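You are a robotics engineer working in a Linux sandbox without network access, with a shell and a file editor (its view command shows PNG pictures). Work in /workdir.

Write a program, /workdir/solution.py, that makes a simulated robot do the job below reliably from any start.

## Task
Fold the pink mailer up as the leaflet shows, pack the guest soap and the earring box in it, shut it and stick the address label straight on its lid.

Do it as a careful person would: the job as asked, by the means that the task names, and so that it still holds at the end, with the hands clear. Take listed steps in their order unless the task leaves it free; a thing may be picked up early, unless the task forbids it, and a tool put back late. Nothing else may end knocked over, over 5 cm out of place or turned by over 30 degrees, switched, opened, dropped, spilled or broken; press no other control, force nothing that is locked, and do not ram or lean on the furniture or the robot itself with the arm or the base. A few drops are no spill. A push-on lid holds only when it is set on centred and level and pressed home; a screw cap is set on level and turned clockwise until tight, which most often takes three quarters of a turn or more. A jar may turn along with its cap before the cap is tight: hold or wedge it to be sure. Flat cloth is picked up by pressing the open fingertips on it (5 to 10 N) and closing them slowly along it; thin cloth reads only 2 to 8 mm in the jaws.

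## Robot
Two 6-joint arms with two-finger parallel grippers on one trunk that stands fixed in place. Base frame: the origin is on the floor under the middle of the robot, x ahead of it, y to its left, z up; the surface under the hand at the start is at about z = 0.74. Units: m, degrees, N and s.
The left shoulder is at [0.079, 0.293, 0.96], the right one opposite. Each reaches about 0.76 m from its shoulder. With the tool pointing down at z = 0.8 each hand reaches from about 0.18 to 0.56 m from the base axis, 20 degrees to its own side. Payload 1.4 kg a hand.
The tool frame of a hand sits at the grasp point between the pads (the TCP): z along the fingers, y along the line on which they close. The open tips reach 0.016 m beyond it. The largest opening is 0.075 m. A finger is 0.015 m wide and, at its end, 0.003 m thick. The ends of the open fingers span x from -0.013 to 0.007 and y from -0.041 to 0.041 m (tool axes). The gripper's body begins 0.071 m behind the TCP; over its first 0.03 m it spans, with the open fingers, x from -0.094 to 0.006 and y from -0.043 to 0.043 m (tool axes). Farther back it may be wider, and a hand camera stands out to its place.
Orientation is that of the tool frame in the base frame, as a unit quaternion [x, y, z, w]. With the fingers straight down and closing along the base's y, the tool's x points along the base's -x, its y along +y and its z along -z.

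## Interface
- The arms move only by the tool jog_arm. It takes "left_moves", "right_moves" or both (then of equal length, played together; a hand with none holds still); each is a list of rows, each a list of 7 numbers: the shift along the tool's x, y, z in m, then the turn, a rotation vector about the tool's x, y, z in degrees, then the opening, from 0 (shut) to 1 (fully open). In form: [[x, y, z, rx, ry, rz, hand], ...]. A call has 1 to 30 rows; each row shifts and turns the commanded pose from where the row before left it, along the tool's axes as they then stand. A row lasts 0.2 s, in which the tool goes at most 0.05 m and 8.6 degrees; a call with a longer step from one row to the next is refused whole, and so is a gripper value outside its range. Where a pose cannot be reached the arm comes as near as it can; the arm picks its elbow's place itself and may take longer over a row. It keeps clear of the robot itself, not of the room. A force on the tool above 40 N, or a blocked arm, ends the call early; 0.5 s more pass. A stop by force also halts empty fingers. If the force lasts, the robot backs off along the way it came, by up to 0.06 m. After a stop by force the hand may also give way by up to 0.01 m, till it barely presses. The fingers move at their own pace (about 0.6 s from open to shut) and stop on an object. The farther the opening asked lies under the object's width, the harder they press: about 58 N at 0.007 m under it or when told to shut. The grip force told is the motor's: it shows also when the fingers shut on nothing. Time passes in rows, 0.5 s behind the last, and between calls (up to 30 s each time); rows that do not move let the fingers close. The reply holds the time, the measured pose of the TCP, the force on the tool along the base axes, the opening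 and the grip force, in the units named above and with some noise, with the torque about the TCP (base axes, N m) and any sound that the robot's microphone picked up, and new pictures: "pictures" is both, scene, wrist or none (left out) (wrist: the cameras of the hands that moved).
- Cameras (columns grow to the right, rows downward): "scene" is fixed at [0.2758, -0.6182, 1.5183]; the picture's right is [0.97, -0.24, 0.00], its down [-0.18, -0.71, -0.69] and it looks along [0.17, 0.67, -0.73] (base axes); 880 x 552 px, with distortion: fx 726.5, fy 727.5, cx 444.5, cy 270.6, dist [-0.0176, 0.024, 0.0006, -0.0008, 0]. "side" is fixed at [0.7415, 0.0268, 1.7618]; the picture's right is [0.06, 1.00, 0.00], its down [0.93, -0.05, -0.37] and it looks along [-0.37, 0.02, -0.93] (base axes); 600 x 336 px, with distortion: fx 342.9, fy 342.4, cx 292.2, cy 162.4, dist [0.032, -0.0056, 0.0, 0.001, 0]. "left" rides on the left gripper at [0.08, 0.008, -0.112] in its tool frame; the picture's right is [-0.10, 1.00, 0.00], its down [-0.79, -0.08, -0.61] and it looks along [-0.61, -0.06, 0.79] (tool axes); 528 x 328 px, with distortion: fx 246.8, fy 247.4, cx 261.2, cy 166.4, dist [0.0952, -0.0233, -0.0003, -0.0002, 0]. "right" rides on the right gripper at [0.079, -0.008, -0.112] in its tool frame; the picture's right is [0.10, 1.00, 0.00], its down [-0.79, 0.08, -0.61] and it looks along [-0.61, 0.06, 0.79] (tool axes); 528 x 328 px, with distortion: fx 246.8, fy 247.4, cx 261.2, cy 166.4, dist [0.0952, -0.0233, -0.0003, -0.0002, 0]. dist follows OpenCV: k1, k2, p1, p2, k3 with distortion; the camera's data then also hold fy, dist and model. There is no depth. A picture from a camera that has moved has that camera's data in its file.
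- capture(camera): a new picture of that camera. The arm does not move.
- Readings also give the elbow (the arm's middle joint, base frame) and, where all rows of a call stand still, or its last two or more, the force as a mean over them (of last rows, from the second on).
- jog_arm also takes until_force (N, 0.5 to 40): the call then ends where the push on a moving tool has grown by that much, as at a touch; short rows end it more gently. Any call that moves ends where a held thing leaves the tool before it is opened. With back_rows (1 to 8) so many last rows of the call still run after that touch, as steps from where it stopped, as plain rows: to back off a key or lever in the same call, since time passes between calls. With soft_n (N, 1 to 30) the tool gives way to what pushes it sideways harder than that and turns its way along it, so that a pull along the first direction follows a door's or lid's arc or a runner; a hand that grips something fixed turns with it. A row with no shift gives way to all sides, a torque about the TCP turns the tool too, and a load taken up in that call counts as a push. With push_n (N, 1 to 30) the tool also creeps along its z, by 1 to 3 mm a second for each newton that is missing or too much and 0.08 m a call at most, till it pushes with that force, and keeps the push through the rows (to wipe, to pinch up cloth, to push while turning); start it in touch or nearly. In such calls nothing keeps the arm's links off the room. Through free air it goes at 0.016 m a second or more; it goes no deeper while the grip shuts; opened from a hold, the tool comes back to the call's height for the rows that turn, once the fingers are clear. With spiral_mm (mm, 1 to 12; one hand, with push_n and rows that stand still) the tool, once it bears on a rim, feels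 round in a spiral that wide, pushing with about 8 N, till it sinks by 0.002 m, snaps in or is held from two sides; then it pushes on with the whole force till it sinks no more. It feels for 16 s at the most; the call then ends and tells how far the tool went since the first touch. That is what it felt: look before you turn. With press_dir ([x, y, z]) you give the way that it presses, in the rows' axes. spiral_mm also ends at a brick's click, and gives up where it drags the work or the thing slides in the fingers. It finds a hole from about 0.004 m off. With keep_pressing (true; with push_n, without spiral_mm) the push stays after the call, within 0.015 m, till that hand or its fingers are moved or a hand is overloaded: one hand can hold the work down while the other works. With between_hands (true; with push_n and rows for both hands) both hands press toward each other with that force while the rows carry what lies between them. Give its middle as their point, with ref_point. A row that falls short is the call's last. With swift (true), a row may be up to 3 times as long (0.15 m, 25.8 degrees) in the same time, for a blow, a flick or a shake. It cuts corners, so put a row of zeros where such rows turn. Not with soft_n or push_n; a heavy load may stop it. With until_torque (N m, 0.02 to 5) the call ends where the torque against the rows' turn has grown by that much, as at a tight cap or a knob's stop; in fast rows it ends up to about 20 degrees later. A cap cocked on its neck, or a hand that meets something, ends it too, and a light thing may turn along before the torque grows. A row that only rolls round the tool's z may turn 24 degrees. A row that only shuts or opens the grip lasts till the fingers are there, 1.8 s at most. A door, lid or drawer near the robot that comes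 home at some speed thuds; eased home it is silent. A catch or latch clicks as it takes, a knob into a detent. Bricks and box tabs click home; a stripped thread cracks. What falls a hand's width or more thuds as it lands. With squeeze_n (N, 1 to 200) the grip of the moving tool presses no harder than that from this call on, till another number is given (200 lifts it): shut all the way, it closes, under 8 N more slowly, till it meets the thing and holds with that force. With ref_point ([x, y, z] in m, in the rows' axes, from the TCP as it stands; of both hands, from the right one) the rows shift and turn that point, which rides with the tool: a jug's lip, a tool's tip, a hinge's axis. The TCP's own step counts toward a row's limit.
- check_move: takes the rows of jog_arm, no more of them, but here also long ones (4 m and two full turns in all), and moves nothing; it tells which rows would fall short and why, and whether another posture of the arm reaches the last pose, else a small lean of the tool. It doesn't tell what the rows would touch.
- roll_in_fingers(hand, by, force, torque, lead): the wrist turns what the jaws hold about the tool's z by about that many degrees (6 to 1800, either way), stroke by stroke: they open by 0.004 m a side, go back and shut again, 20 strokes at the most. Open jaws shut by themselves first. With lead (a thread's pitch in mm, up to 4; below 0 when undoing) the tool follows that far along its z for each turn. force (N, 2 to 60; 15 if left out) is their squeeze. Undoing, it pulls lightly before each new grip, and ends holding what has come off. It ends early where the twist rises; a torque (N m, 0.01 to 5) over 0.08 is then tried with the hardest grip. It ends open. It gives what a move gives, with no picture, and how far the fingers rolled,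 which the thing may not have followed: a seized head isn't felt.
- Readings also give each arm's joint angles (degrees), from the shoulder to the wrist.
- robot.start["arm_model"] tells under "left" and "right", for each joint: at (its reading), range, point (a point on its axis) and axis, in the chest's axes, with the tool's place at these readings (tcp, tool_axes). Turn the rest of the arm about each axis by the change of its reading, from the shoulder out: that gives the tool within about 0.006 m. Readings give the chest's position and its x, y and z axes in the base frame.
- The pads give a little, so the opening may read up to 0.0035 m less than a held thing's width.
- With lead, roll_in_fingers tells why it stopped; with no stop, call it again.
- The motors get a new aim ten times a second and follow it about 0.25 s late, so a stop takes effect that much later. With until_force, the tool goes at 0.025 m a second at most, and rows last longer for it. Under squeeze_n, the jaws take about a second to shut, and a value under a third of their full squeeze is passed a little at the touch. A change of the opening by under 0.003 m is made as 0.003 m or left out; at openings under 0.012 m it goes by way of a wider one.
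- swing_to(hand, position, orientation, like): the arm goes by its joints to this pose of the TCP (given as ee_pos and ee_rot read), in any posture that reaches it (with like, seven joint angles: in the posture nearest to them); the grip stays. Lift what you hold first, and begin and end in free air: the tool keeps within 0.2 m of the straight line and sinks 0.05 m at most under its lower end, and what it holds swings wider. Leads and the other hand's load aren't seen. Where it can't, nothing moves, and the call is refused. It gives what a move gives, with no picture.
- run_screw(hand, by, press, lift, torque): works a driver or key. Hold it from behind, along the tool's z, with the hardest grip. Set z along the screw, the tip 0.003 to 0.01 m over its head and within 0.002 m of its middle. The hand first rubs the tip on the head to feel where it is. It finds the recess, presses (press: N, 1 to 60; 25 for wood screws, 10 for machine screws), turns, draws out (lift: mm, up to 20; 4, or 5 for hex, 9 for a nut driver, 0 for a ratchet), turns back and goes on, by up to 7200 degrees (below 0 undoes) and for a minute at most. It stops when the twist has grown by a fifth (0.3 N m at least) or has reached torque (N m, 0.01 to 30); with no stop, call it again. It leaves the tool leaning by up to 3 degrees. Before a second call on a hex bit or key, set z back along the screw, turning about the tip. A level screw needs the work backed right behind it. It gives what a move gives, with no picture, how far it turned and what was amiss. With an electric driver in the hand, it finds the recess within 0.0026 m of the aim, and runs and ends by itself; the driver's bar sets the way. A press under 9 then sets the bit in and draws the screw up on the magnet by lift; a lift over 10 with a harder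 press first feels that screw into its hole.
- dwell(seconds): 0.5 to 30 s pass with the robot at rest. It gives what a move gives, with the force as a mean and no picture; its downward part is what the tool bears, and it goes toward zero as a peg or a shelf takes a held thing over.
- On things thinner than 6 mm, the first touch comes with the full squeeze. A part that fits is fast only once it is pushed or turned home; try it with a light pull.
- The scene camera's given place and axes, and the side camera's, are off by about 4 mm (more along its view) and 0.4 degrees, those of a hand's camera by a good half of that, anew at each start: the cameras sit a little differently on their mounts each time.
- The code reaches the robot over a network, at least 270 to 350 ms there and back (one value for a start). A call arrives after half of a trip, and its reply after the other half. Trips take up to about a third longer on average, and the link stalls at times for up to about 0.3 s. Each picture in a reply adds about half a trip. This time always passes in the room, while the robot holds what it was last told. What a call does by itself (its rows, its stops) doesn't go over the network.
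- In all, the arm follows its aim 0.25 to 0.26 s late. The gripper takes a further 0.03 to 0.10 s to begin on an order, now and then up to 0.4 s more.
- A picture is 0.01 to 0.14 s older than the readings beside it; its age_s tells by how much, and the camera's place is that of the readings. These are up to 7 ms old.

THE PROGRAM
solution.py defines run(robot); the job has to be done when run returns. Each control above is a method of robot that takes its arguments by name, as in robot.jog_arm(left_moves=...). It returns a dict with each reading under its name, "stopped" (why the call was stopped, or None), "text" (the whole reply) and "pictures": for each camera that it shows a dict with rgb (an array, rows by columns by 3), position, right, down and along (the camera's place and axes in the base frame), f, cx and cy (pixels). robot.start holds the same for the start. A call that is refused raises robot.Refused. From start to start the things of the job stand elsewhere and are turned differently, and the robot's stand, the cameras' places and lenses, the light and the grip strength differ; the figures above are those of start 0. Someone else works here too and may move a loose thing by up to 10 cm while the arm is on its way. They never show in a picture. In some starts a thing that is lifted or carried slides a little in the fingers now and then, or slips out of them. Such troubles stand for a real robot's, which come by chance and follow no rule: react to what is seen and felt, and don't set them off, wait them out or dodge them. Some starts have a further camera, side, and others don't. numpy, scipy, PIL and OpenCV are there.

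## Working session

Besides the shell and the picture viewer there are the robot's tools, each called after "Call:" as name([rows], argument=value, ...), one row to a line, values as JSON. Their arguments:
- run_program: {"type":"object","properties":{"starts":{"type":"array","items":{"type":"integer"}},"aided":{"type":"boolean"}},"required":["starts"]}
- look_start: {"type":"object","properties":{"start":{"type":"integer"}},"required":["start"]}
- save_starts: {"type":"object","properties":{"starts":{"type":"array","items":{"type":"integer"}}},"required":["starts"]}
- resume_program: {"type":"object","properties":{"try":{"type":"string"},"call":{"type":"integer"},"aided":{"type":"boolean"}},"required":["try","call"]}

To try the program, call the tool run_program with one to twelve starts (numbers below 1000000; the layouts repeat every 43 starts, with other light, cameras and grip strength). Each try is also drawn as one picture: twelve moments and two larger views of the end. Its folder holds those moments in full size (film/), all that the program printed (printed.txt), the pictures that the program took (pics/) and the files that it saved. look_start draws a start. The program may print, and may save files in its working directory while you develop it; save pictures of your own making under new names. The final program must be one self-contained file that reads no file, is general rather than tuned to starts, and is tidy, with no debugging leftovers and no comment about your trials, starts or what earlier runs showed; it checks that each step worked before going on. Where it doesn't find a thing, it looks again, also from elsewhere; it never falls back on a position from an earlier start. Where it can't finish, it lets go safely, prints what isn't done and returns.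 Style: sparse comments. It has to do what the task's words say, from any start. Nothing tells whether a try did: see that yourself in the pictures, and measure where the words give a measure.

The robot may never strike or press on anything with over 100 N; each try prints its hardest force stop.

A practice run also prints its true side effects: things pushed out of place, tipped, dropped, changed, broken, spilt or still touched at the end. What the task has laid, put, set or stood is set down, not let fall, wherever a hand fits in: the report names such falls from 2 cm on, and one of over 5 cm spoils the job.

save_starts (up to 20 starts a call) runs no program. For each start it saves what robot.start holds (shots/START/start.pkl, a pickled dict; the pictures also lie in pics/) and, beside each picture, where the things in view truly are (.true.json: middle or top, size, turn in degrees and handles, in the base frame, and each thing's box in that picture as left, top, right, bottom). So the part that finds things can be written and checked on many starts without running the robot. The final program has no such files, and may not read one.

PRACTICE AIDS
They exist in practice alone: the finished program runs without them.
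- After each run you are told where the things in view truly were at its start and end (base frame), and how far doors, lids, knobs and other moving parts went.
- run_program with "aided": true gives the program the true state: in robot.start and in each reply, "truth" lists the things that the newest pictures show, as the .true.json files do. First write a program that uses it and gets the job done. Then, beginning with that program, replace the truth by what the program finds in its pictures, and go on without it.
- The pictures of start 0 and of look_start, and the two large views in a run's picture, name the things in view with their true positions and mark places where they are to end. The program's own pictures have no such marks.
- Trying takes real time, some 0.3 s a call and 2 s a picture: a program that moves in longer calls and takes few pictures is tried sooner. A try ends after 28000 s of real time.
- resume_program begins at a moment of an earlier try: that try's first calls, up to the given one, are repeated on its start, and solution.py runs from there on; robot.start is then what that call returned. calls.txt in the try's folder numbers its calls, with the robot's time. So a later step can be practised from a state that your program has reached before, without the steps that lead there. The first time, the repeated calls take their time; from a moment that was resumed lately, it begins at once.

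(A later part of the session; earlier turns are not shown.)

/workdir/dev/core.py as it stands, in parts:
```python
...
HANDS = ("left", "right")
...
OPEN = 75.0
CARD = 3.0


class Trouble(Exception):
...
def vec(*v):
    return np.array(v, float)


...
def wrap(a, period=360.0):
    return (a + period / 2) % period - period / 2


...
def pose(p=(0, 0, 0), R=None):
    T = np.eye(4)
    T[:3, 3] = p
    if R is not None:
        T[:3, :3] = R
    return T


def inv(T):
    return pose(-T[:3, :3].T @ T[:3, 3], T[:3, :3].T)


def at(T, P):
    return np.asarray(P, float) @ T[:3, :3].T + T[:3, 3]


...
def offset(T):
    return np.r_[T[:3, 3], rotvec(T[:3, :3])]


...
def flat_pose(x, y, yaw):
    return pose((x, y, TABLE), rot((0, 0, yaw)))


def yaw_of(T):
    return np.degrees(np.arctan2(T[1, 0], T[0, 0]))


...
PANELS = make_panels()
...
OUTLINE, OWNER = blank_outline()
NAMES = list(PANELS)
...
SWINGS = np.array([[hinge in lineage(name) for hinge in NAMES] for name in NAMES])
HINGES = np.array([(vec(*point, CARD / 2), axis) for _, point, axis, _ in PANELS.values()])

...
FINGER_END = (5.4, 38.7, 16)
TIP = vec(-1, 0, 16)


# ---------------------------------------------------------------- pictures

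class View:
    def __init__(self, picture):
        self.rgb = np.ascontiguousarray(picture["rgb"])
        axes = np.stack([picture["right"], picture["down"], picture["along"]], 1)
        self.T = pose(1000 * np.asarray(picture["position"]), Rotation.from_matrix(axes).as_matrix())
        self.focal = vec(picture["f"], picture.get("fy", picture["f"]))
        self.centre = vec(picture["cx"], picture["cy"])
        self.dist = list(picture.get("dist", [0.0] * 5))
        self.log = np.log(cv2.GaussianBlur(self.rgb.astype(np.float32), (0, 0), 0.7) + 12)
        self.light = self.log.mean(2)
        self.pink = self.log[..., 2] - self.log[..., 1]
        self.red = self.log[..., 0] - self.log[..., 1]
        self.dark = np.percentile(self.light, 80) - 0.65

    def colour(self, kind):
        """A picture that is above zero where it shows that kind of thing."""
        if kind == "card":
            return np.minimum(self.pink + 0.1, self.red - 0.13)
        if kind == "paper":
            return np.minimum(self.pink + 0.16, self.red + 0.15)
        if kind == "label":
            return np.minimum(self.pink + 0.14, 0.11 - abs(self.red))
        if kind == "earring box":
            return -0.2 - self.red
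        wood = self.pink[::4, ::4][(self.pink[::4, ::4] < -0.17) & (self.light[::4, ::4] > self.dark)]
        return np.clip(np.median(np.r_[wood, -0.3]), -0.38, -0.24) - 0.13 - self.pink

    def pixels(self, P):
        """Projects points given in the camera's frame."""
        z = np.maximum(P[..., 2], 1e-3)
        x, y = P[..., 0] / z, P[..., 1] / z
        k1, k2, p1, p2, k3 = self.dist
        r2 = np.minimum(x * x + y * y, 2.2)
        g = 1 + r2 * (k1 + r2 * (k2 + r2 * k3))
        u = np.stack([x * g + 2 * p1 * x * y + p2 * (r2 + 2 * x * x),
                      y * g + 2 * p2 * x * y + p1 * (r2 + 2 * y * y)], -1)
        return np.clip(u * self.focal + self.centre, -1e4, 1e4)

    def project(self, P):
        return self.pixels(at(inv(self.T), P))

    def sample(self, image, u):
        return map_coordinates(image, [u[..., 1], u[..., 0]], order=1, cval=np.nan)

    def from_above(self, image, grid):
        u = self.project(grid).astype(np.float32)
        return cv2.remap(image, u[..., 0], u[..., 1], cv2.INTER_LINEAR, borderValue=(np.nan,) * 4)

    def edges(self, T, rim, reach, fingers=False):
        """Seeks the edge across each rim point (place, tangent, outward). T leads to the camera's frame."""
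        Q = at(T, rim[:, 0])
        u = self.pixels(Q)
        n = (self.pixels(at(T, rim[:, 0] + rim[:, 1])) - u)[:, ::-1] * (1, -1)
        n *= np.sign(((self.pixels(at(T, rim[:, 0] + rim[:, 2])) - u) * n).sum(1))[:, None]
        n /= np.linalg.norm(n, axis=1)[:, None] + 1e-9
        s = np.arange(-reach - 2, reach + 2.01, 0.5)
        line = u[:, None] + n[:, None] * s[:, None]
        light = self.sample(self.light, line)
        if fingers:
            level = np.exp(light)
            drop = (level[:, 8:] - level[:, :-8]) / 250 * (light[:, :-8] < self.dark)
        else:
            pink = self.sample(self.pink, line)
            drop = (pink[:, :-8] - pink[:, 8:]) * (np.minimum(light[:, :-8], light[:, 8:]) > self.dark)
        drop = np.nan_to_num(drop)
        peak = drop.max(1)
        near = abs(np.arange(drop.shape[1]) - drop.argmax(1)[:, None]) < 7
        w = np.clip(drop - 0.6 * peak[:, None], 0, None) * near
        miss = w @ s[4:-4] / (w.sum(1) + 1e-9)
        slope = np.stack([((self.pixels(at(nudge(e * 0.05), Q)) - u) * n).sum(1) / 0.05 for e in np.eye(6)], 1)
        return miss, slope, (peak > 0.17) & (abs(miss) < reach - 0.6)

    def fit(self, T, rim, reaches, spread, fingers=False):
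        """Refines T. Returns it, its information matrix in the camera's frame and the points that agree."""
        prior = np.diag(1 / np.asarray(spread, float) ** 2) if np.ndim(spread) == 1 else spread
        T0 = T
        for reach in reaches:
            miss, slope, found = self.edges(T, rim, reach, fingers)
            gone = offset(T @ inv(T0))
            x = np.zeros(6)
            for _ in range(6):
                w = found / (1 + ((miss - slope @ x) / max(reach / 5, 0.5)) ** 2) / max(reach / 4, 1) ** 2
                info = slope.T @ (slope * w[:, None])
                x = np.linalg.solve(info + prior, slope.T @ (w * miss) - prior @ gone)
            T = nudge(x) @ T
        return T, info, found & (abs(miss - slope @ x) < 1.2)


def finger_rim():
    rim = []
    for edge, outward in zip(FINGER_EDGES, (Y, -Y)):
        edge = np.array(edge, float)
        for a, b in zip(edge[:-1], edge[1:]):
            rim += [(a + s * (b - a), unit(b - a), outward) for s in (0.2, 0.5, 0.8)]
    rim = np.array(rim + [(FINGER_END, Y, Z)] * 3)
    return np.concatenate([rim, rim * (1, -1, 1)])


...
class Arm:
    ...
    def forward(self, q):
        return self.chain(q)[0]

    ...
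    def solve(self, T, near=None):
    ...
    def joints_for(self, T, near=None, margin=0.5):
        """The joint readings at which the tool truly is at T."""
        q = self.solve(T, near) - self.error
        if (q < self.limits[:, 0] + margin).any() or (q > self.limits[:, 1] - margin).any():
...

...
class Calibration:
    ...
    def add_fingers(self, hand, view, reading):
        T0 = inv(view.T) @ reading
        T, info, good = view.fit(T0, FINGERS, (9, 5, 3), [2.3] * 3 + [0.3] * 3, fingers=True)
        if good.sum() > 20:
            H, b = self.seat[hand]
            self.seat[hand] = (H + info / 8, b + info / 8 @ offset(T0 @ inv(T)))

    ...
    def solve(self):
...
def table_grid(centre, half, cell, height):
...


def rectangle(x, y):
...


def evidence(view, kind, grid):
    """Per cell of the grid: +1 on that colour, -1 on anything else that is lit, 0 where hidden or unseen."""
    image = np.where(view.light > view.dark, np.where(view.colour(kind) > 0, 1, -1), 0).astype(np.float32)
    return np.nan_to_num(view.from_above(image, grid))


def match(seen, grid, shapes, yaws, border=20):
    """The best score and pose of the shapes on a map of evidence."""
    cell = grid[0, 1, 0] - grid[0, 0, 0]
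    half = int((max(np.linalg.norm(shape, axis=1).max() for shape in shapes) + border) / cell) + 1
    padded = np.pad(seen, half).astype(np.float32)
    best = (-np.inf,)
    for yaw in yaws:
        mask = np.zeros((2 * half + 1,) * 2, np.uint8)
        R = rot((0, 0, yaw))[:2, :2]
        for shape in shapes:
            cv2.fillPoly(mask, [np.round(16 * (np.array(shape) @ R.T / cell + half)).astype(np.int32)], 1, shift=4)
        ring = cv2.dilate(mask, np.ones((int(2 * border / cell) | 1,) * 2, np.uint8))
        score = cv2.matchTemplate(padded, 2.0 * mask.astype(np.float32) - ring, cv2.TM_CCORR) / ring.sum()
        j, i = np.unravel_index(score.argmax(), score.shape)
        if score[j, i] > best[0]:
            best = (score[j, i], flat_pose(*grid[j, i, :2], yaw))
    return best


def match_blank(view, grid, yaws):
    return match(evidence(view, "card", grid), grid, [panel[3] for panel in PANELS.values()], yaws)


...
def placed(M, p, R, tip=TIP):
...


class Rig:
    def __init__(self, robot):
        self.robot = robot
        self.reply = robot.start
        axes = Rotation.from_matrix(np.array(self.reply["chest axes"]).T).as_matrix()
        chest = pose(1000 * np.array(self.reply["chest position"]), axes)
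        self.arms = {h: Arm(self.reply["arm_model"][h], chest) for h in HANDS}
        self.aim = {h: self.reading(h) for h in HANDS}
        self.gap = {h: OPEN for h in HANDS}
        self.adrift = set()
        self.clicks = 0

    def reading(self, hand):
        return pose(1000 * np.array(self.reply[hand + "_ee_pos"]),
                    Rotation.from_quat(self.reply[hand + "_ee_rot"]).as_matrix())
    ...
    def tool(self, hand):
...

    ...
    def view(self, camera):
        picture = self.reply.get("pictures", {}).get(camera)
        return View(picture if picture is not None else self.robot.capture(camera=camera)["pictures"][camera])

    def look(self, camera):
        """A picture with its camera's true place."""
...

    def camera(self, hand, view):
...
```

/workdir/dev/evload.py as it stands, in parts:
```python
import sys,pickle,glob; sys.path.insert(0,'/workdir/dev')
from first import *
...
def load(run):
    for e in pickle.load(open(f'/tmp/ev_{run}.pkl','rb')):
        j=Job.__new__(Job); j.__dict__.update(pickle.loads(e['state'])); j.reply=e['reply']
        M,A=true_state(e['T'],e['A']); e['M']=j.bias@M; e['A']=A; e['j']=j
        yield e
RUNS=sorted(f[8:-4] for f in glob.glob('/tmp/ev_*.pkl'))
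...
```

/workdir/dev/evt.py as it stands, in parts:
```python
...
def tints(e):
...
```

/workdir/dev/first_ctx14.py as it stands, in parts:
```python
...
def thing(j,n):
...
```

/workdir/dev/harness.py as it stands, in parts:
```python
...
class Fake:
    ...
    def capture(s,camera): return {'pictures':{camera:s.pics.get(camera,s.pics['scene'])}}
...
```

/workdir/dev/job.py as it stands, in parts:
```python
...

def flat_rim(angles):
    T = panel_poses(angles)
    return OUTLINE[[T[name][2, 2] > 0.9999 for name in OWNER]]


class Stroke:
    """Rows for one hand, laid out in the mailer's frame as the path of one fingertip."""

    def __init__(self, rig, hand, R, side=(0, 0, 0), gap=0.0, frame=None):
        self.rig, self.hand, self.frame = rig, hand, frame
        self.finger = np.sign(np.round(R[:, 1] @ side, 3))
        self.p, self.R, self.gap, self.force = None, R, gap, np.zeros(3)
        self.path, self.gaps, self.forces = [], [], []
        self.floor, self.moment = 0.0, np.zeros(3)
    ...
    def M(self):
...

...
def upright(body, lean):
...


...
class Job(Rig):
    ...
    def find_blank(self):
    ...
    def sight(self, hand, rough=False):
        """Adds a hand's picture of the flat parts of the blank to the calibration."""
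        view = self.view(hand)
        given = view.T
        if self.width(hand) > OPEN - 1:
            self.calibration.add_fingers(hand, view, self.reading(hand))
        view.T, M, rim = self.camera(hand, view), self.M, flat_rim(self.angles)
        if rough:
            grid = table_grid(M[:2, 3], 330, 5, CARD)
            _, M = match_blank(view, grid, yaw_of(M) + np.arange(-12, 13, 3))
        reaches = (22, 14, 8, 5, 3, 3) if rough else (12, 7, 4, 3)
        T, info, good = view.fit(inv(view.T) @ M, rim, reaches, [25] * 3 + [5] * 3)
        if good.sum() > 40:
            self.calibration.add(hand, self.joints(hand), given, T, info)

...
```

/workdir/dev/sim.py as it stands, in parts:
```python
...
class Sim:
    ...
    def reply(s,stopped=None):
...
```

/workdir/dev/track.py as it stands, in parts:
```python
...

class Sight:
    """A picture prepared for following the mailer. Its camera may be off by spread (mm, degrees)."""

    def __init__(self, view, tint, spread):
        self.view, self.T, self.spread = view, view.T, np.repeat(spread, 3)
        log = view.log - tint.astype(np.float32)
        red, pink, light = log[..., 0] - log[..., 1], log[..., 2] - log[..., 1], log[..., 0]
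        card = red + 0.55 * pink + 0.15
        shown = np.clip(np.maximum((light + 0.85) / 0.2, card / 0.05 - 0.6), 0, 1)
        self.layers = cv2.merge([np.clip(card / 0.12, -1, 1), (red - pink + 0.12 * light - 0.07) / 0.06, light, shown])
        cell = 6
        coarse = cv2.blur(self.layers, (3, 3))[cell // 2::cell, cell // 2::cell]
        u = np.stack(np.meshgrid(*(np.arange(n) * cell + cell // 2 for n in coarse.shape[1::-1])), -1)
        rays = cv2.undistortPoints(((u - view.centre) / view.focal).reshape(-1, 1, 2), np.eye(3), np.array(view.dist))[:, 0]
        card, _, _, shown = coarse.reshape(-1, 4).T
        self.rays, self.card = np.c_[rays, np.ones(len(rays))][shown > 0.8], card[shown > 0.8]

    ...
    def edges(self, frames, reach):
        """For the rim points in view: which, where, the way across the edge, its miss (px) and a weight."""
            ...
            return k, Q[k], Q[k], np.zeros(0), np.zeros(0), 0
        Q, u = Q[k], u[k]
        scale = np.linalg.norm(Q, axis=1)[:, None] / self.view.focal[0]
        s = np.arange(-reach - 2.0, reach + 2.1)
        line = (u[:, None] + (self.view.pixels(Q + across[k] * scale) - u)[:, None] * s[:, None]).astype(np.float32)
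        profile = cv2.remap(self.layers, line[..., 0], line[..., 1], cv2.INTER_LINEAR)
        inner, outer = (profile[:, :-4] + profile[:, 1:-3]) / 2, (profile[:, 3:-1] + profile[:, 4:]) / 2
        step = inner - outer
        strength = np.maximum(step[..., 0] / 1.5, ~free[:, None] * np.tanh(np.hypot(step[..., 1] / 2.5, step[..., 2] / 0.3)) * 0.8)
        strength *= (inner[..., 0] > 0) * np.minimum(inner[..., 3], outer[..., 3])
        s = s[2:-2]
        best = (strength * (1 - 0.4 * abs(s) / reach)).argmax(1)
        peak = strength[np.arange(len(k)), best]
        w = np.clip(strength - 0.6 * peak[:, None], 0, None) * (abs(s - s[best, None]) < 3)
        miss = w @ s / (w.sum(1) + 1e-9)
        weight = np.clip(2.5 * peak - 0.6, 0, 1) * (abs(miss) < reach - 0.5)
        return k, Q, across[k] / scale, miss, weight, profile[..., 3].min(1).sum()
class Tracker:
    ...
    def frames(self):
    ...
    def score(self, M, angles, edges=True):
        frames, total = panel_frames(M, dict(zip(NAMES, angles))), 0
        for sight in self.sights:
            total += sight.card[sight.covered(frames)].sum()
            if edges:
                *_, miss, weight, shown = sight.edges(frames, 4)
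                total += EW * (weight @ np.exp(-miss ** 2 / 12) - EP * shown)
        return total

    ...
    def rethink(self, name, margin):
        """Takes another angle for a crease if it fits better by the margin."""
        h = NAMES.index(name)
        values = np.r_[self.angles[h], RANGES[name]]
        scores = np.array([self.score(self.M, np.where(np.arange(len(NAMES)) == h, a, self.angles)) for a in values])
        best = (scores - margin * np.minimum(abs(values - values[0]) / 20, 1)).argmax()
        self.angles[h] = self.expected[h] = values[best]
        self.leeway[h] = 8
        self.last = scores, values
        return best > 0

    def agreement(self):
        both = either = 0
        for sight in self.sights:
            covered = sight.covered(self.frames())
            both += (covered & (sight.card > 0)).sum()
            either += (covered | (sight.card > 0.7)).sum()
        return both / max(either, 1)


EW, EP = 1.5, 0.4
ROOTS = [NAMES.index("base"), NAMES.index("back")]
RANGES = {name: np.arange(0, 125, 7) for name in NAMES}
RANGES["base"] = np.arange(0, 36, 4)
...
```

View /workdir/out/a.png

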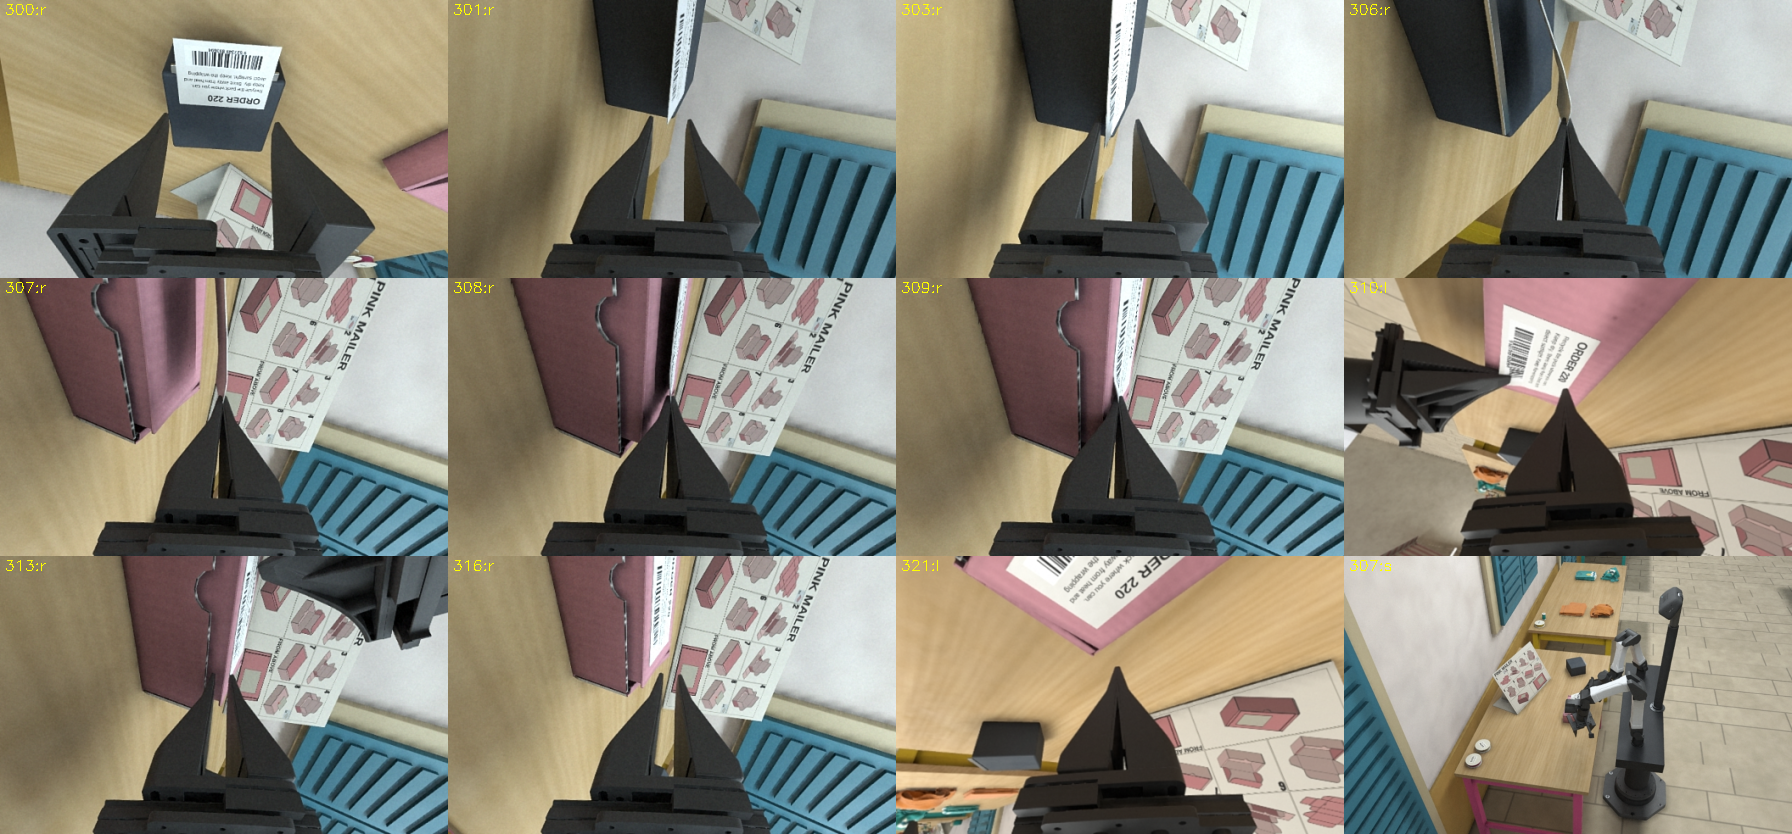

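```bash
cd /workdir; cp dev/core.py dev/core_ctx17a.py; cat > /tmp/ed3.py <<'E'
import os; os.chdir('/workdir/dev')
s=open('core.py').read()
def rep(a,b):
    global s
    assert s.count(a)==1,(a,s.count(a)); s=s.replace(a,b)
def between(a,b,new):
    global s
    i=s.index(a); k=s.index(b,i); s=s[:i]+new+s[k:]
between('class View:','    def pixels(self, P):','''class View:
    """A picture, with its colours taken relative to the flat card's (tint)."""

    def __init__(self, picture, tint=CARD_TINT):
        self.rgb = np.ascontiguousarray(picture["rgb"])
        axes = np.stack([picture["right"], picture["down"], picture["along"]], 1)
        self.T = pose(1000 * np.asarray(picture["position"]), Rotation.from_matrix(axes).as_matrix())
        self.focal = vec(picture["f"], picture.get("fy", picture["f"]))
        self.centre = vec(picture["cx"], picture["cy"])
        self.dist = list(picture.get("dist", [0.0] * 5))
        self.log = np.log(cv2.GaussianBlur(self.rgb.astype(np.float32), (0, 0), 0.7) + 12) - np.float32(tint)
        self.light, green, blue = cv2.split(self.log)
        self.red, self.pink = self.light - green, blue - green
        self.card = self.red + 0.55 * self.pink + 0.15
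        self.shown = np.clip(np.maximum((self.light + 0.85) / 0.2, self.card / 0.05 - 0.6), 0, 1)

    def colour(self, kind):
        """A picture that is above zero where it shows that kind of thing."""
        if kind == "card":
            return self.card
        if kind == "wood":
            return np.minimum(0.09 - abs(self.red + 0.12), -0.23 - self.pink)
        if kind == "earring box":
            return -0.5 - self.red
        if kind == "guest soap":
            return np.minimum(-0.465 - self.pink, -0.03 - self.red)
        white = np.minimum(self.pink + 0.19, self.red + 0.42)
        if kind == "label":
            white = np.minimum(np.minimum(white, -0.04 - self.card), self.light + 0.45)
            return cv2.morphologyEx(white, cv2.MORPH_CLOSE, np.ones((9, 9), np.uint8))
        return np.minimum(white, self.light + 0.75)

''')
rep('TIP = vec(-1, 0, 16)\n','TIP = vec(-1, 0, 16)\nCARD_TINT = vec(5.32, 5.04, 5.07)\n')
rep('''    def edges(self, T, rim, reach, fingers=False):
        """Seeks the edge across each rim point (place, tangent, outward). T leads to the camera's frame."""''','''    def edges(self, T, rim, reach, image, shown):
        """Seeks where the image drops across each rim point (place, tangent, outward). T leads to the camera's frame."""''')
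between('        light = self.sample(self.light, line)','        peak = drop.max(1)','''        level, shown = self.sample(image, line), self.sample(shown, line)
        drop = np.nan_to_num((level[:, :-8] - level[:, 8:]) * np.minimum(shown[:, :-8], shown[:, 8:]))
''')
rep('(peak > 0.17)','(peak > 0.15)')
rep('def fit(self, T, rim, reaches, spread, fingers=False):','def fit(self, T, rim, reaches, spread, kind="card"):')
rep('''        prior = np.diag(1 / np.asarray(spread, float) ** 2) if np.ndim(spread) == 1 else spread
        T0 = T
''','''        if kind == "fingers":
            image = -0.62 * np.exp(np.minimum(self.log.mean(2), -0.1))
        else:
            image = self.card if kind == "card" else np.clip(2 * self.colour(kind), -0.2, 0.2)
        shown = self.shown if kind == "card" else np.ones_like(image)
        prior, T0 = np.diag(1 / np.asarray(spread, float) ** 2), T
''')
rep('self.edges(T, rim, reach, fingers)','self.edges(T, rim, reach, image, shown)')
rep('[2.3] * 3 + [0.3] * 3, fingers=True)','[2.3] * 3 + [0.3] * 3, "fingers")')
between('def evidence(view, kind, grid):','def match(seen','''def evidence(view, kind, grid, height=0):
    """Per cell of the grid: +1 under a block of that colour and height, -1 off it, 0 where hidden or unseen."""
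    image = np.where(view.colour(kind) > 0, 1, -view.shown).astype(np.float32)
    return np.min([np.nan_to_num(view.from_above(image, grid + z * Z)) for z in {0, height}], 0)


''')
t=open('track.py').read()
t=t[t.index('class Sight'):t.index('EW, EP')]
t=t.replace('''    def __init__(self, view, tint, spread):''','''    def __init__(self, view, spread):''')
i=t.index('        log = view.log'); k=t.index('        cell = 6')
t=t[:i]+'''        outer = (view.red - view.pink + 0.12 * view.light) / 0.15
        self.layers = cv2.merge([np.clip(view.card / 0.12, -1, 1), outer, view.light / 0.3, view.shown])
'''+t[k:]
t=t.replace('np.hypot(step[..., 1] / 2.5, step[..., 2] / 0.3)','np.hypot(step[..., 1], step[..., 2])').replace('EW * (weight @ np.exp(-miss ** 2 / 12) - EP * shown)','1.5 * weight @ np.exp(-miss ** 2 / 12) - 0.6 * shown').replace('        self.last = scores, values\n','').replace('RANGES[name]','trial_angles(name)')
i=t.index('    def agreement'); t=t[:i]+'''    def support(self):
        """For each picture, the share of the rim in view that lies on an edge, and how many points that is."""
        found = [sight.edges(self.frames(), 4)[3:] for sight in self.sights]
        return np.array([(weight @ np.exp(-miss ** 2 / 12), shown) for miss, weight, shown in found])


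'''
rep('def finger_rim():','''def trial_angles(name):
    if name in ("base", "back", "lid"):
        return np.arange(-12 * (name == "lid"), 36 if name == "base" else 97, 4)
    return np.arange(-49 * ("front ear" in name), 120, 7)


'''+t+'def finger_rim():')
rep('HINGES = np','ROOTS = [NAMES.index("base"), NAMES.index("back")]\nHINGES = np')
rep('''        self.clicks = 0

    def reading''','''        self.clicks = 0
        self.tints = {}

    def reading''')
rep('''        picture = self.reply.get("pictures", {}).get(camera)
        return View(picture if picture is not None else self.robot.capture(camera=camera)["pictures"][camera])
''','''        pictures = self.reply.setdefault("pictures", {})
        if camera not in pictures:
            pictures[camera] = self.robot.capture(camera=camera)["pictures"][camera]
        return View(pictures[camera], self.tints.get(camera, CARD_TINT))

    def balance(self, camera, view, M):
        """Learns the flat card's colour in a camera from a view of the blank at M."""
        u = view.project(at(M, OUTLINE[:, 0] - 15 * OUTLINE[:, 2]))
        colours = np.stack([view.sample(view.log[..., i], u) for i in range(3)], 1)[view.sample(view.card, u) > 0.03]
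        if len(colours) > 30:
            self.tints[camera] = self.tints.get(camera, CARD_TINT) + np.median(colours, 0)
''')
rep('def match_blank(','''def find_block(views, kind, size, base, centre, half):
    """The score and pose of a block of that colour and size, standing at height base within half of centre."""
    yaws, period = None, 90 if size[0] == size[1] else 180
    for cell, turn in ((5, 10), (1.25, 1.5)):
        grid = table_grid(centre, half + 50, cell, base)
        seen = [evidence(view, kind, grid, size[2]) for view in views]
        seen = np.sum(seen, 0) / np.maximum(np.abs(seen).sum(0), 1)
        seen[(grid[..., 0] > FAR) | (grid[..., 0] < NEAR)] = -1
        yaws = np.arange(0, period, turn) if yaws is None else yaw_of(P) + np.arange(-12, 13, turn)
        score, P = match(seen, grid, [rectangle(size[0] / 2, size[1] / 2)], yaws, 10)
        centre, half = P[:2, 3], 20
    return score, P


def table_edge(views):
    """The x of the table's near edge."""
    grid = table_grid((540, 0), 420, 5, 0)[:, :73]
    wood, card = (np.array([evidence(view, kind, grid) for view in views]) for kind in ("wood", "card"))
    votes = (np.where(wood > 0, 1, 0.6 * wood) * (card < 0) - 0.04).sum((0, 1))
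    return grid[0, np.cumsum(votes).argmin(), 0]


def match_blank(''')
rep('CARD = 3.0\n','CARD = 3.0\nNEAR, FAR = 170, 760\n')
open('core.py','w').write(s)
E
python3 /tmp/ed3.py; mv dev/track.py dev/track_old.py
cat > dev/evs2.py <<'E'
"evaluate the start-up vision on logged runs"
import sys; sys.path.insert(0,'/workdir/dev')
from evload import *
SIZES={'guest soap':((45,70,18),0,'guest soap'),'earring box':((50,50,18),0,'earring box'),'address label':((90,66,0),75,'label')}
for run in RUNS[int(sys.argv[1])::2]:
    L=pickle.load(open(f'/workdir/runs/{run}/log.pkl','rb')); e0=next(load(run)); old=e0['j']; T=common.load(int(run.split('start')[1])%43)[1]
    class R: start=L[0]
    j=Job(R); j.angles={n:0 for n in PANELS}; j.find_blank(); j.balance('scene',j.view('scene'),j.M); views=[]
    for k,e in enumerate([e for e in L if e['tag'].startswith('calibrate')]):
        j.reply=e
        for h in HANDS: j.sight(h,rough=k==0)
        j.M=j.calibration.solve()
        if k==0:
            for h in HANDS: j.balance(h,j.look(h),j.M)
    P=placed(flat_pose(400,0,-90),(0,0,0),upright(Y,20)); d=[offset(inv(P)@j.arms[h].forward(old.arms[h].joints_for(P)+j.arms[h].error))-offset(inv(j.M)@old.M)*0 for h in HANDS]
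    out=[run[9:],'cal %.1f %.1f'%(max(np.linalg.norm(x[:3]) for x in d),max(np.linalg.norm(x[3:]) for x in d)),'mis %.0f/%.0f'%(np.mean(j.calibration.misfit),np.mean(old.calibration.misfit))]
    for e in L:
        if e['tag'].startswith(('calibrate','survey')): j.reply=e; views+=[j.look(h) for h in HANDS]
    views.append(j.look('scene')); t0=time.process_time()
    for n,(size,base,kind) in SIZES.items():
        t=T[n]; P0=old.bias@flat_pose(1000*t['centre'][0],1000*t['centre'][1],t['yaw']+90*(n=='guest soap'))
        sc,P=find_block(views,kind,size,base,(450,0),520); d=offset(inv(P0)@P); out.append('%s %.2f %.0f %.0f'%(n[-4:],sc,np.linalg.norm(d[:2]),wrap(d[5],90 if size[0]==50 else 180)))
    print(*out,'edge',table_edge(views),'t %.1f'%(time.process_time()-t0),sep=' | ')
E
python3 - <<'E'
import re
s=open('/workdir/dev/job.py').read()
s=s.replace('view.fit(inv(view.T) @ M, rim, reaches','view.fit(inv(view.T) @ M, OUTLINE, reaches').replace('view.T, M, rim = self.camera(hand, view), self.M, flat_rim(self.angles)','view.T, M = self.camera(hand, view), self.M')
a=s.index('def flat_rim'); b=s.index('class Stroke'); s=s[:a]+s[b:]
open('/workdir/dev/job.py','w').write(s)
s=open('/workdir/dev/evload.py').read().replace("j.reply=e['reply']","j.reply=e['reply']; j.tints={}"); open('/workdir/dev/evload.py','w').write(s)
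E
export OMP_NUM_THREADS=1; (python3 dev/evs2.py 0 & python3 dev/evs2.py 1; wait)
```

```text
43 | cal 0.1 0.0 | mis 5/4 | soap 0.45 8 3 |  box 0.71 9 4 | abel 0.74 2 -1 | edge | 230.0 | t 0.3
46 | cal 0.5 0.1 | mis 7/6 | soap 0.72 2 -1 |  box 0.64 2 16 | abel 0.54 3 -6 | edge | 215.0 | t 0.3
51 | cal 0.4 0.0 | mis 10/9 | soap 0.70 1 2 |  box 0.62 4 3 | abel 0.78 11 2 | edge | 160.0 | t 0.3
61 | cal 0.3 0.1 | mis 7/6 | soap 0.77 1 0 |  box 0.68 3 -4 | abel 0.55 6 2 | edge | 210.0 | t 0.3
64 | cal 0.4 0.0 | mis 6/6 | soap 0.73 2 -2 |  box 0.68 5 -10 | abel 0.67 11 -1 | edge | 265.0 | t 0.3
69 | cal 0.5 0.1 | mis 6/6 | soap 0.33 611 -14 |  box 0.70 1 3 | abel 0.59 429 -25 | edge | 315.0 | t 0.3
101 | cal 0.2 0.0 | mis 6/6 | soap 0.60 4 -2 |  box 0.59 5 -2 | abel 0.53 27 -1 | edge | 210.0 | t 0.3
107 | cal 0.3 0.1 | mis 4/4 | soap 0.78 1 0 |  box 0.62 2 -5 | abel 0.54 337 77 | edge | 280.0 | t 0.3
116 | cal 0.8 0.1 | mis 5/4 | soap 0.34 9 -29 |  box 0.71 2 4 | abel 0.65 1 -1 | edge | 130.0 | t 0.3
122 | cal 0.5 0.0 | mis 5/5 | soap 0.60 3 3 |  box 0.69 3 -11 | abel 0.58 287 34 | edge | 270.0 | t 0.3
89 | cal 0.4 0.0 | mis 6/5 | soap 0.76 2 -1 |  box 0.76 2 3 | abel 0.68 3 -0 | edge | 220.0 | t 0.3
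94 | cal 0.3 0.0 | mis 5/4 | soap 0.81 2 2 |  box 0.52 8 3 | abel 0.81 19 -0 | edge | 160.0 | t 0.3
44 | cal 0.3 0.1 | mis 9/9 | soap 0.61 2 -2 |  box 0.57 4 -6 | abel 0.56 6 -2 | edge | 175.0 | t 0.3
47 | cal 1.1 0.1 | mis 6/5 | soap 0.86 2 -2 |  box 0.85 3 -1 | abel 0.60 3 2 | edge | 280.0 | t 0.3
56 | cal 0.4 0.0 | mis 8/7 | soap 0.81 1 0 |  box 0.67 3 -8 | abel 0.60 450 26 | edge | 230.0 | t 0.3
63 | cal 2.3 0.1 | mis 6/5 | soap 0.17 11 -15 |  box 0.75 2 3 | abel 0.49 3 6 | edge | 275.0 | t 0.3
68 | cal 0.6 0.1 | mis 8/7 | soap 0.78 2 1 |  box 0.60 3 10 | abel 0.57 3 -1 | edge | 180.0 | t 0.3
76 | cal 0.7 0.1 | mis 3/3 | soap 0.82 0 1 |  box 0.58 1 8 | abel 0.76 4 2 | edge | 170.0 | t 0.3
105 | cal 0.3 0.1 | mis 5/6 | soap 0.69 0 0 |  box 0.77 1 -9 | abel 0.62 3 4 | edge | 225.0 | t 0.3
112 | cal 0.5 0.1 | mis 7/7 | soap 0.72 3 -1 |  box 0.70 0 3 | abel 0.50 3 2 | edge | 315.0 | t 0.3
119 | cal 0.6 0.1 | mis 4/3 | soap 0.56 2 1 |  box 0.78 1 8 | abel 0.72 3 -2 | edge | 280.0 | t 0.3
87 | cal 0.4 0.1 | mis 12/11 | soap 0.61 1 -1 |  box 0.59 4 -19 | abel 0.58 585 -60 | edge | 175.0 | t 0.3
93 | cal 0.6 0.1 | mis 5/5 | soap 0.81 3 1 |  box 0.87 2 4 | abel 0.73 5 1 | edge | 225.0 | t 0.3
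96 | cal 0.4 0.0 | mis 9/8 | soap 0.82 2 0 |  box 0.71 3 -12 | abel 0.60 10 -19 | edge | 275.0 | t 0.3
```

```bash
cd /workdir; cat > dev/boot.py <<'E'
import sys; sys.path.insert(0,'/workdir/dev')
from evload import *
def boot(run):
    L=pickle.load(open(f'/workdir/runs/{run}/log.pkl','rb')); old=next(load(run))['j']
    class R: start=L[0]
    j=Job(R); j.arms=old.arms; j.angles={n:0 for n in PANELS}; j.M=old.M; j.bias=old.bias; j.balance('scene',j.view('scene'),j.M)
    j.reply=[e for e in L if e['tag'].startswith('calibrate')][0]
    for h in HANDS: j.balance(h,j.look(h),j.M)
    return j,L
def true_thing(j,t,n): return j.bias@flat_pose(1000*t['centre'][0],1000*t['centre'][1],t['yaw']+90*(n=='guest soap'))
E
cat > /tmp/st3.py <<'E'
import sys; sys.path.insert(0,'/workdir/dev')
from boot import *
ims=[];D={0:[],1:[],2:[],3:[]}
for run in RUNS:
    j,L=boot(run); T=common.load(int(run.split('start')[1])%43)[1]; row=[]
    for n,c in(('guest soap',0),('earring box',1)):
        P=true_thing(j,T[n],n); best=None
        for e in L:
            if e['tag'].startswith(('calibrate','survey')):
                j.reply=e; v=j.look('left'); u=v.project(at(P,(0,0,9)))
                if 30<u[0]<498 and 30<u[1]<298 and v.shown[int(u[1]),int(u[0])]>.5:
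                    x,y=u.astype(int); best=v.rgb[y-30:y+30,x-30:x+30]; f=np.stack([v.red,v.pink,v.light],-1)
                    g=v.project(at(P,[(a,b,18) for a in(-17,-8,0,8,17) for b in(-20,-10,0,10,20)])); D[c].append(np.median([v.sample(f[...,i],g) for i in range(3)],1))
                    if c==0: w=f[y-30:y+30,x-30:x+30].reshape(-1,3); D[2].append(np.r_[np.median(w,0),np.percentile(w[:,1],8)])
        ims.append(cv2.resize(best if best is not None else np.zeros((60,60,3),np.uint8),(120,120))); cv2.putText(ims[-1],run[9:],(2,12),0,.4,(255,0,0))
for c in(0,1,2): print(c,np.nanpercentile(D[c],(0,10,50,90,100),axis=0).T*100)
cv2.imwrite('/workdir/out/a.png',np.vstack([np.hstack(ims[i:i+16]) for i in range(0,48,16)])[...,::-1])
E
python3 /tmp/st3.py
```

```text
0 [[-27.3 -25.  -18.2 -16.2 -14.4]
 [-65.7 -60.9 -57.3 -45.1 -26.8]
 [-19.8  -5.3  10.1  22.6  33.1]]
1 [[-87.4 -85.2 -80.2 -76.2 -70.4]
 [-12.3 -10.2  -9.3  -7.9  -6.6]
 [-73.3 -70.  -58.3 -42.4 -20.4]]
2 [[-21.5 -17.7 -12.2 -11.   -6.1]
 [-64.  -56.7 -37.4 -34.8 -33.5]
 [-32.9 -16.5  -4.7  10.9  38. ]
 [-71.3 -66.4 -61.8 -52.4 -42.5]]
```

View /workdir/out/a.png

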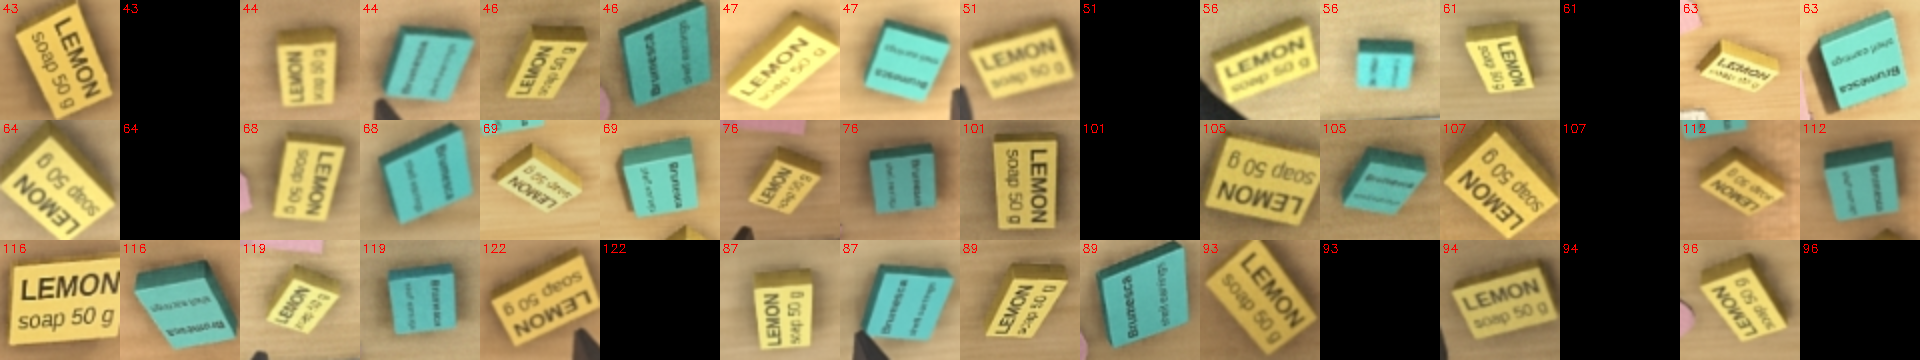

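```bash
cd /workdir; cat > /tmp/ed4.py <<'E'
import os; os.chdir('/workdir/dev')
s=open('core.py').read()
i=s.index('        if kind == "earring box":'); k=s.index('    def pixels(self, P)')
s=s[:i]+'''        white = np.minimum(self.pink + 0.19, self.red + 0.42)
        if kind == "paper":
            return np.minimum(white, self.light + 0.75)
        if kind == "earring box":
            image = np.minimum(-0.33 - self.card, self.pink + 0.27)
        elif kind == "guest soap":
            image = np.minimum(-0.235 - self.card, -0.2 - self.pink)
        else:
            image = np.minimum(np.minimum(white, -0.04 - self.card), self.light + 0.45)
        return cv2.morphologyEx(image, cv2.MORPH_CLOSE, np.ones((7, 7), np.uint8))

'''+s[k:]
s=s.replace('''        seen = [evidence(view, kind, grid, size[2]) for view in views]
        seen = np.sum(seen, 0) / np.maximum(np.abs(seen).sum(0), 1)
''','''        seen = np.clip(sum(evidence(view, kind, grid, size[2]) for view in views), -1, 1)
''')
open('core.py','w').write(s)
E
python3 /tmp/ed4.py; cat > dev/evs2.py <<'E'
from boot import *
SIZES={'guest soap':((45,70,18),0,'guest soap',(460,280),250),'earring box':((50,50,18),0,'earring box',(460,280),250),'address label':((90,66,0),75,'label',(430,-330),200)}
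for run in RUNS[int(sys.argv[1])::2]:
    j,L=boot(run); T=dict(common.load(int(run.split('start')[1])%43)[1]); views=[]; out=[run[9:]]
    for e in L:
        if e['tag'].startswith(('calibrate','survey')): j.reply=e; views+=[j.look(h) for h in HANDS]
    views.append(j.look('scene'))
    def rep(n,sc,P):
        d=offset(inv(true_thing(j,T[n],n))@P); out.append('%s %.2f %.0f %.0f'%(n[0],sc,np.linalg.norm(d[:2]),wrap(d[5],90 if n[0]=='e' else 180)))
    for n,(size,base,kind,c,half) in SIZES.items(): rep(n,*find_block(views,kind,size,base,c,half))
    out.append('#'); prev=None
    for e in L:
        for t in e.get('truth') or []: T[t['name']]=t
        if e['tag'].startswith('take:') and not (prev and prev['tag'].startswith('take:')) and e['pictures']:
            j.reply=e; p=at(j.tool('left'),TIP); n=min(THINGS,key=lambda n:np.linalg.norm(1000*np.array(T[n]['centre'])-p))
            rep(n,*find_block([j.look('left')],n,*SIZES[n][:2],p[:2],110))
        prev=e
    print(*out,sep=' | ')
E
export OMP_NUM_THREADS=1; (python3 dev/evs2.py 0 & python3 dev/evs2.py 1; wait); grep "take:\|pack:\|put:" runs/055_start101/log.txt | cut -c1-22 | tr '\n' ';'
```

```text
43 | g 0.74 9 -0 | e 0.84 9 4 | a 0.75 2 -1 | # | g 0.93 4 -0 | g 0.91 2 -0 | g 0.91 2 -0 | e 0.92 4 2
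46 | g 0.89 3 -1 | e 0.81 2 7 | a 0.71 1 3 | # | g 0.93 3 0 | e 0.93 2 -2
51 | g 0.93 2 -1 | e 0.81 6 3 | a 0.79 11 2 | # | g 0.92 2 2
61 | g 0.93 1 3 | e 0.92 3 0 | a 0.64 4 2 | # | g 0.95 11 2 | e 0.94 1 0 | g 0.86 2 0 | g 0.87 2 0 | e 0.92 7 1
64 | g 0.89 3 1 | e 0.84 5 -5 | a 0.71 12 -1 | # | g 0.95 5 -0 | e 0.76 32 -4 | g 0.95 5 -0
69 | g 0.78 4 1 | e 0.88 2 3 | a 0.81 1 -1 | # | e 0.90 5 4
101 | g 0.86 5 1 | e 0.86 6 -2 | a 0.51 25 5 | # | g 0.92 1 1 | e 0.81 4 -2 | g 0.83 3 -1 | e 0.91 2 -3
107 | g 0.92 2 0 | e 0.83 3 3 | a 0.81 5 -0 | # | g 0.95 4 0 | e 0.91 2 3 | g 0.92 3 -1 | e 0.80 3 0
116 | g 0.47 8 -29 | e 0.91 2 4 | a 0.71 1 -1 | # | e 0.90 5 4
122 | g 0.85 6 -0 | e 0.84 1 -11 | a 0.77 2 -3 | # | g 0.91 3 -0 | g 0.92 3 1
89 | g 0.91 2 -1 | e 0.89 2 3 | a 0.89 3 -0 | # | g 0.94 4 2 | e 0.93 4 -2 | g 0.96 4 1 | g 0.48 65 -18 | g 0.49 7 -22 | e 0.92 4 1
94 | g 0.94 2 2 | e 0.65 8 -9 | a 0.81 19 1 | # | g 0.93 1 -1
44 | g 0.88 3 1 | e 0.85 4 1 | a 0.63 5 -3 | #
47 | g 0.91 2 -3 | e 0.93 2 -1 | a 0.71 6 2 | # | e 0.91 3 -1 | g 0.75 5 -3 | e 0.80 3 -10 | e 0.79 0 -11
56 | g 0.93 2 0 | e 0.87 2 -0 | a 0.66 3 2 | # | g 0.89 4 -3 | e 0.92 6 -0
63 | g 0.92 4 -1 | e 0.86 3 3 | a 0.80 7 -0 | # | e 0.62 14 17 | g 0.61 2 2 | g 0.96 2 -1 | g 0.95 2 1 | e 0.86 4 -3
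68 | g 0.95 3 1 | e 0.85 4 -3 | a 0.66 2 2 | #
76 | g 0.94 0 1 | e 0.80 3 8 | a 0.79 2 -2 | # | g 0.94 2 1 | e 0.86 2 7
105 | g 0.92 3 0 | e 0.91 1 -3 | a 0.65 2 4 | # | g 0.89 3 0 | e 0.90 1 -1
112 | g 0.89 4 2 | e 0.89 2 3 | a 0.77 3 1 | # | e 0.91 1 3 | e 0.90 1 0
119 | g 0.91 1 1 | e 0.87 1 8 | a 0.78 3 -2 | # | g 0.95 4 1 | e 0.91 1 3 | g 0.87 1 0 | e 0.87 3 -3
87 | g 0.90 1 0 | e 0.81 5 -7 | a 0.64 10 87 | # | g 0.91 2 -1
93 | g 0.95 2 1 | e 0.94 2 4 | a 0.76 5 1 | # | g 0.95 2 1 | e 0.94 3 1
96 | g 0.93 3 3 | e 0.84 3 -12 | a 0.64 10 -9 | # | g 0.95 0 2 | g 0.70 9 -1 | e 0.79 7 -12
10 28s take:694 l[-209;11 30s take:700 l[-210;12 34s take:702 l[-209;13 36s take:703 l[-210;14 39s put:711 l[-270.;15 41s put:712 l[-271.;19 50s take:694 l[-285;20 52s take:700 l[-285;21 56s take:702 l[-286;22 58s take:703 l[-285;23 62s put:711 l[-156.;24 65s put:712 l[-156.;169 443s pack:736 r[35;170 446s take:694 l[-3;171 448s take:700 l[-3;172 453s take:702 l[-3;173 455s take:703 l[-3;174 457s pack:742 l[-1;177 461s pack:745 l[-3;178 464s put:711 l[-35;179 466s put:712 l[-33;180 469s pack:747 l[-3;181 469s pack:88 M(-7,;186 478s pack:736 r[35;187 481s take:694 l[-3;188 483s take:700 l[-3;189 487s take:702 l[-3;190 489s take:703 l[-3;191 491s pack:742 l[-1;194 495s pack:745 l[31;195 498s put:711 l[30.;196 501s put:712 l[29.;197 503s pack:747 l[ 3;198 503s pack:88 M(-5,;
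```

```bash
cd /workdir; cat > /tmp/v2.py <<'E'
import sys; sys.path.insert(0,'/workdir/dev')
from boot import *
ims=[]
for k,picks in(('47',(1,2)),('63',(0,1)),('96',(1,2)),('64',(1,)),('61',(0,))):
    run=[r for r in RUNS if r.endswith('start'+k)][0]; j,L=boot(run); S=[e for p,e in zip(L,L[1:]) if e['tag'].startswith('take:') and not p['tag'].startswith('take:') and e['pictures']]
    for i in picks:
        j.reply=S[i]; v=j.look('left'); im=v.rgb.copy()
        for n,c in(('guest soap',(255,0,0)),('earring box',(0,0,255))):
            m=(v.colour(n)>0).astype(np.uint8); im[m-cv2.erode(m,None)>0]=c
        ims.append(im)
for run in('055_start101','055_start107'):
    j,L=boot(run); ims+=[e['pictures']['left']['rgb'] for e in L if e['tag']=='pack:747']
cv2.imwrite('/workdir/out/a.png',cv2.resize(np.vstack([np.hstack(ims[i:i+4]) for i in range(0,12,4)]),None,fx=.7,fy=.7,interpolation=cv2.INTER_AREA)[...,::-1])
E
python3 /tmp/v2.py
```

```text
(no output)
```

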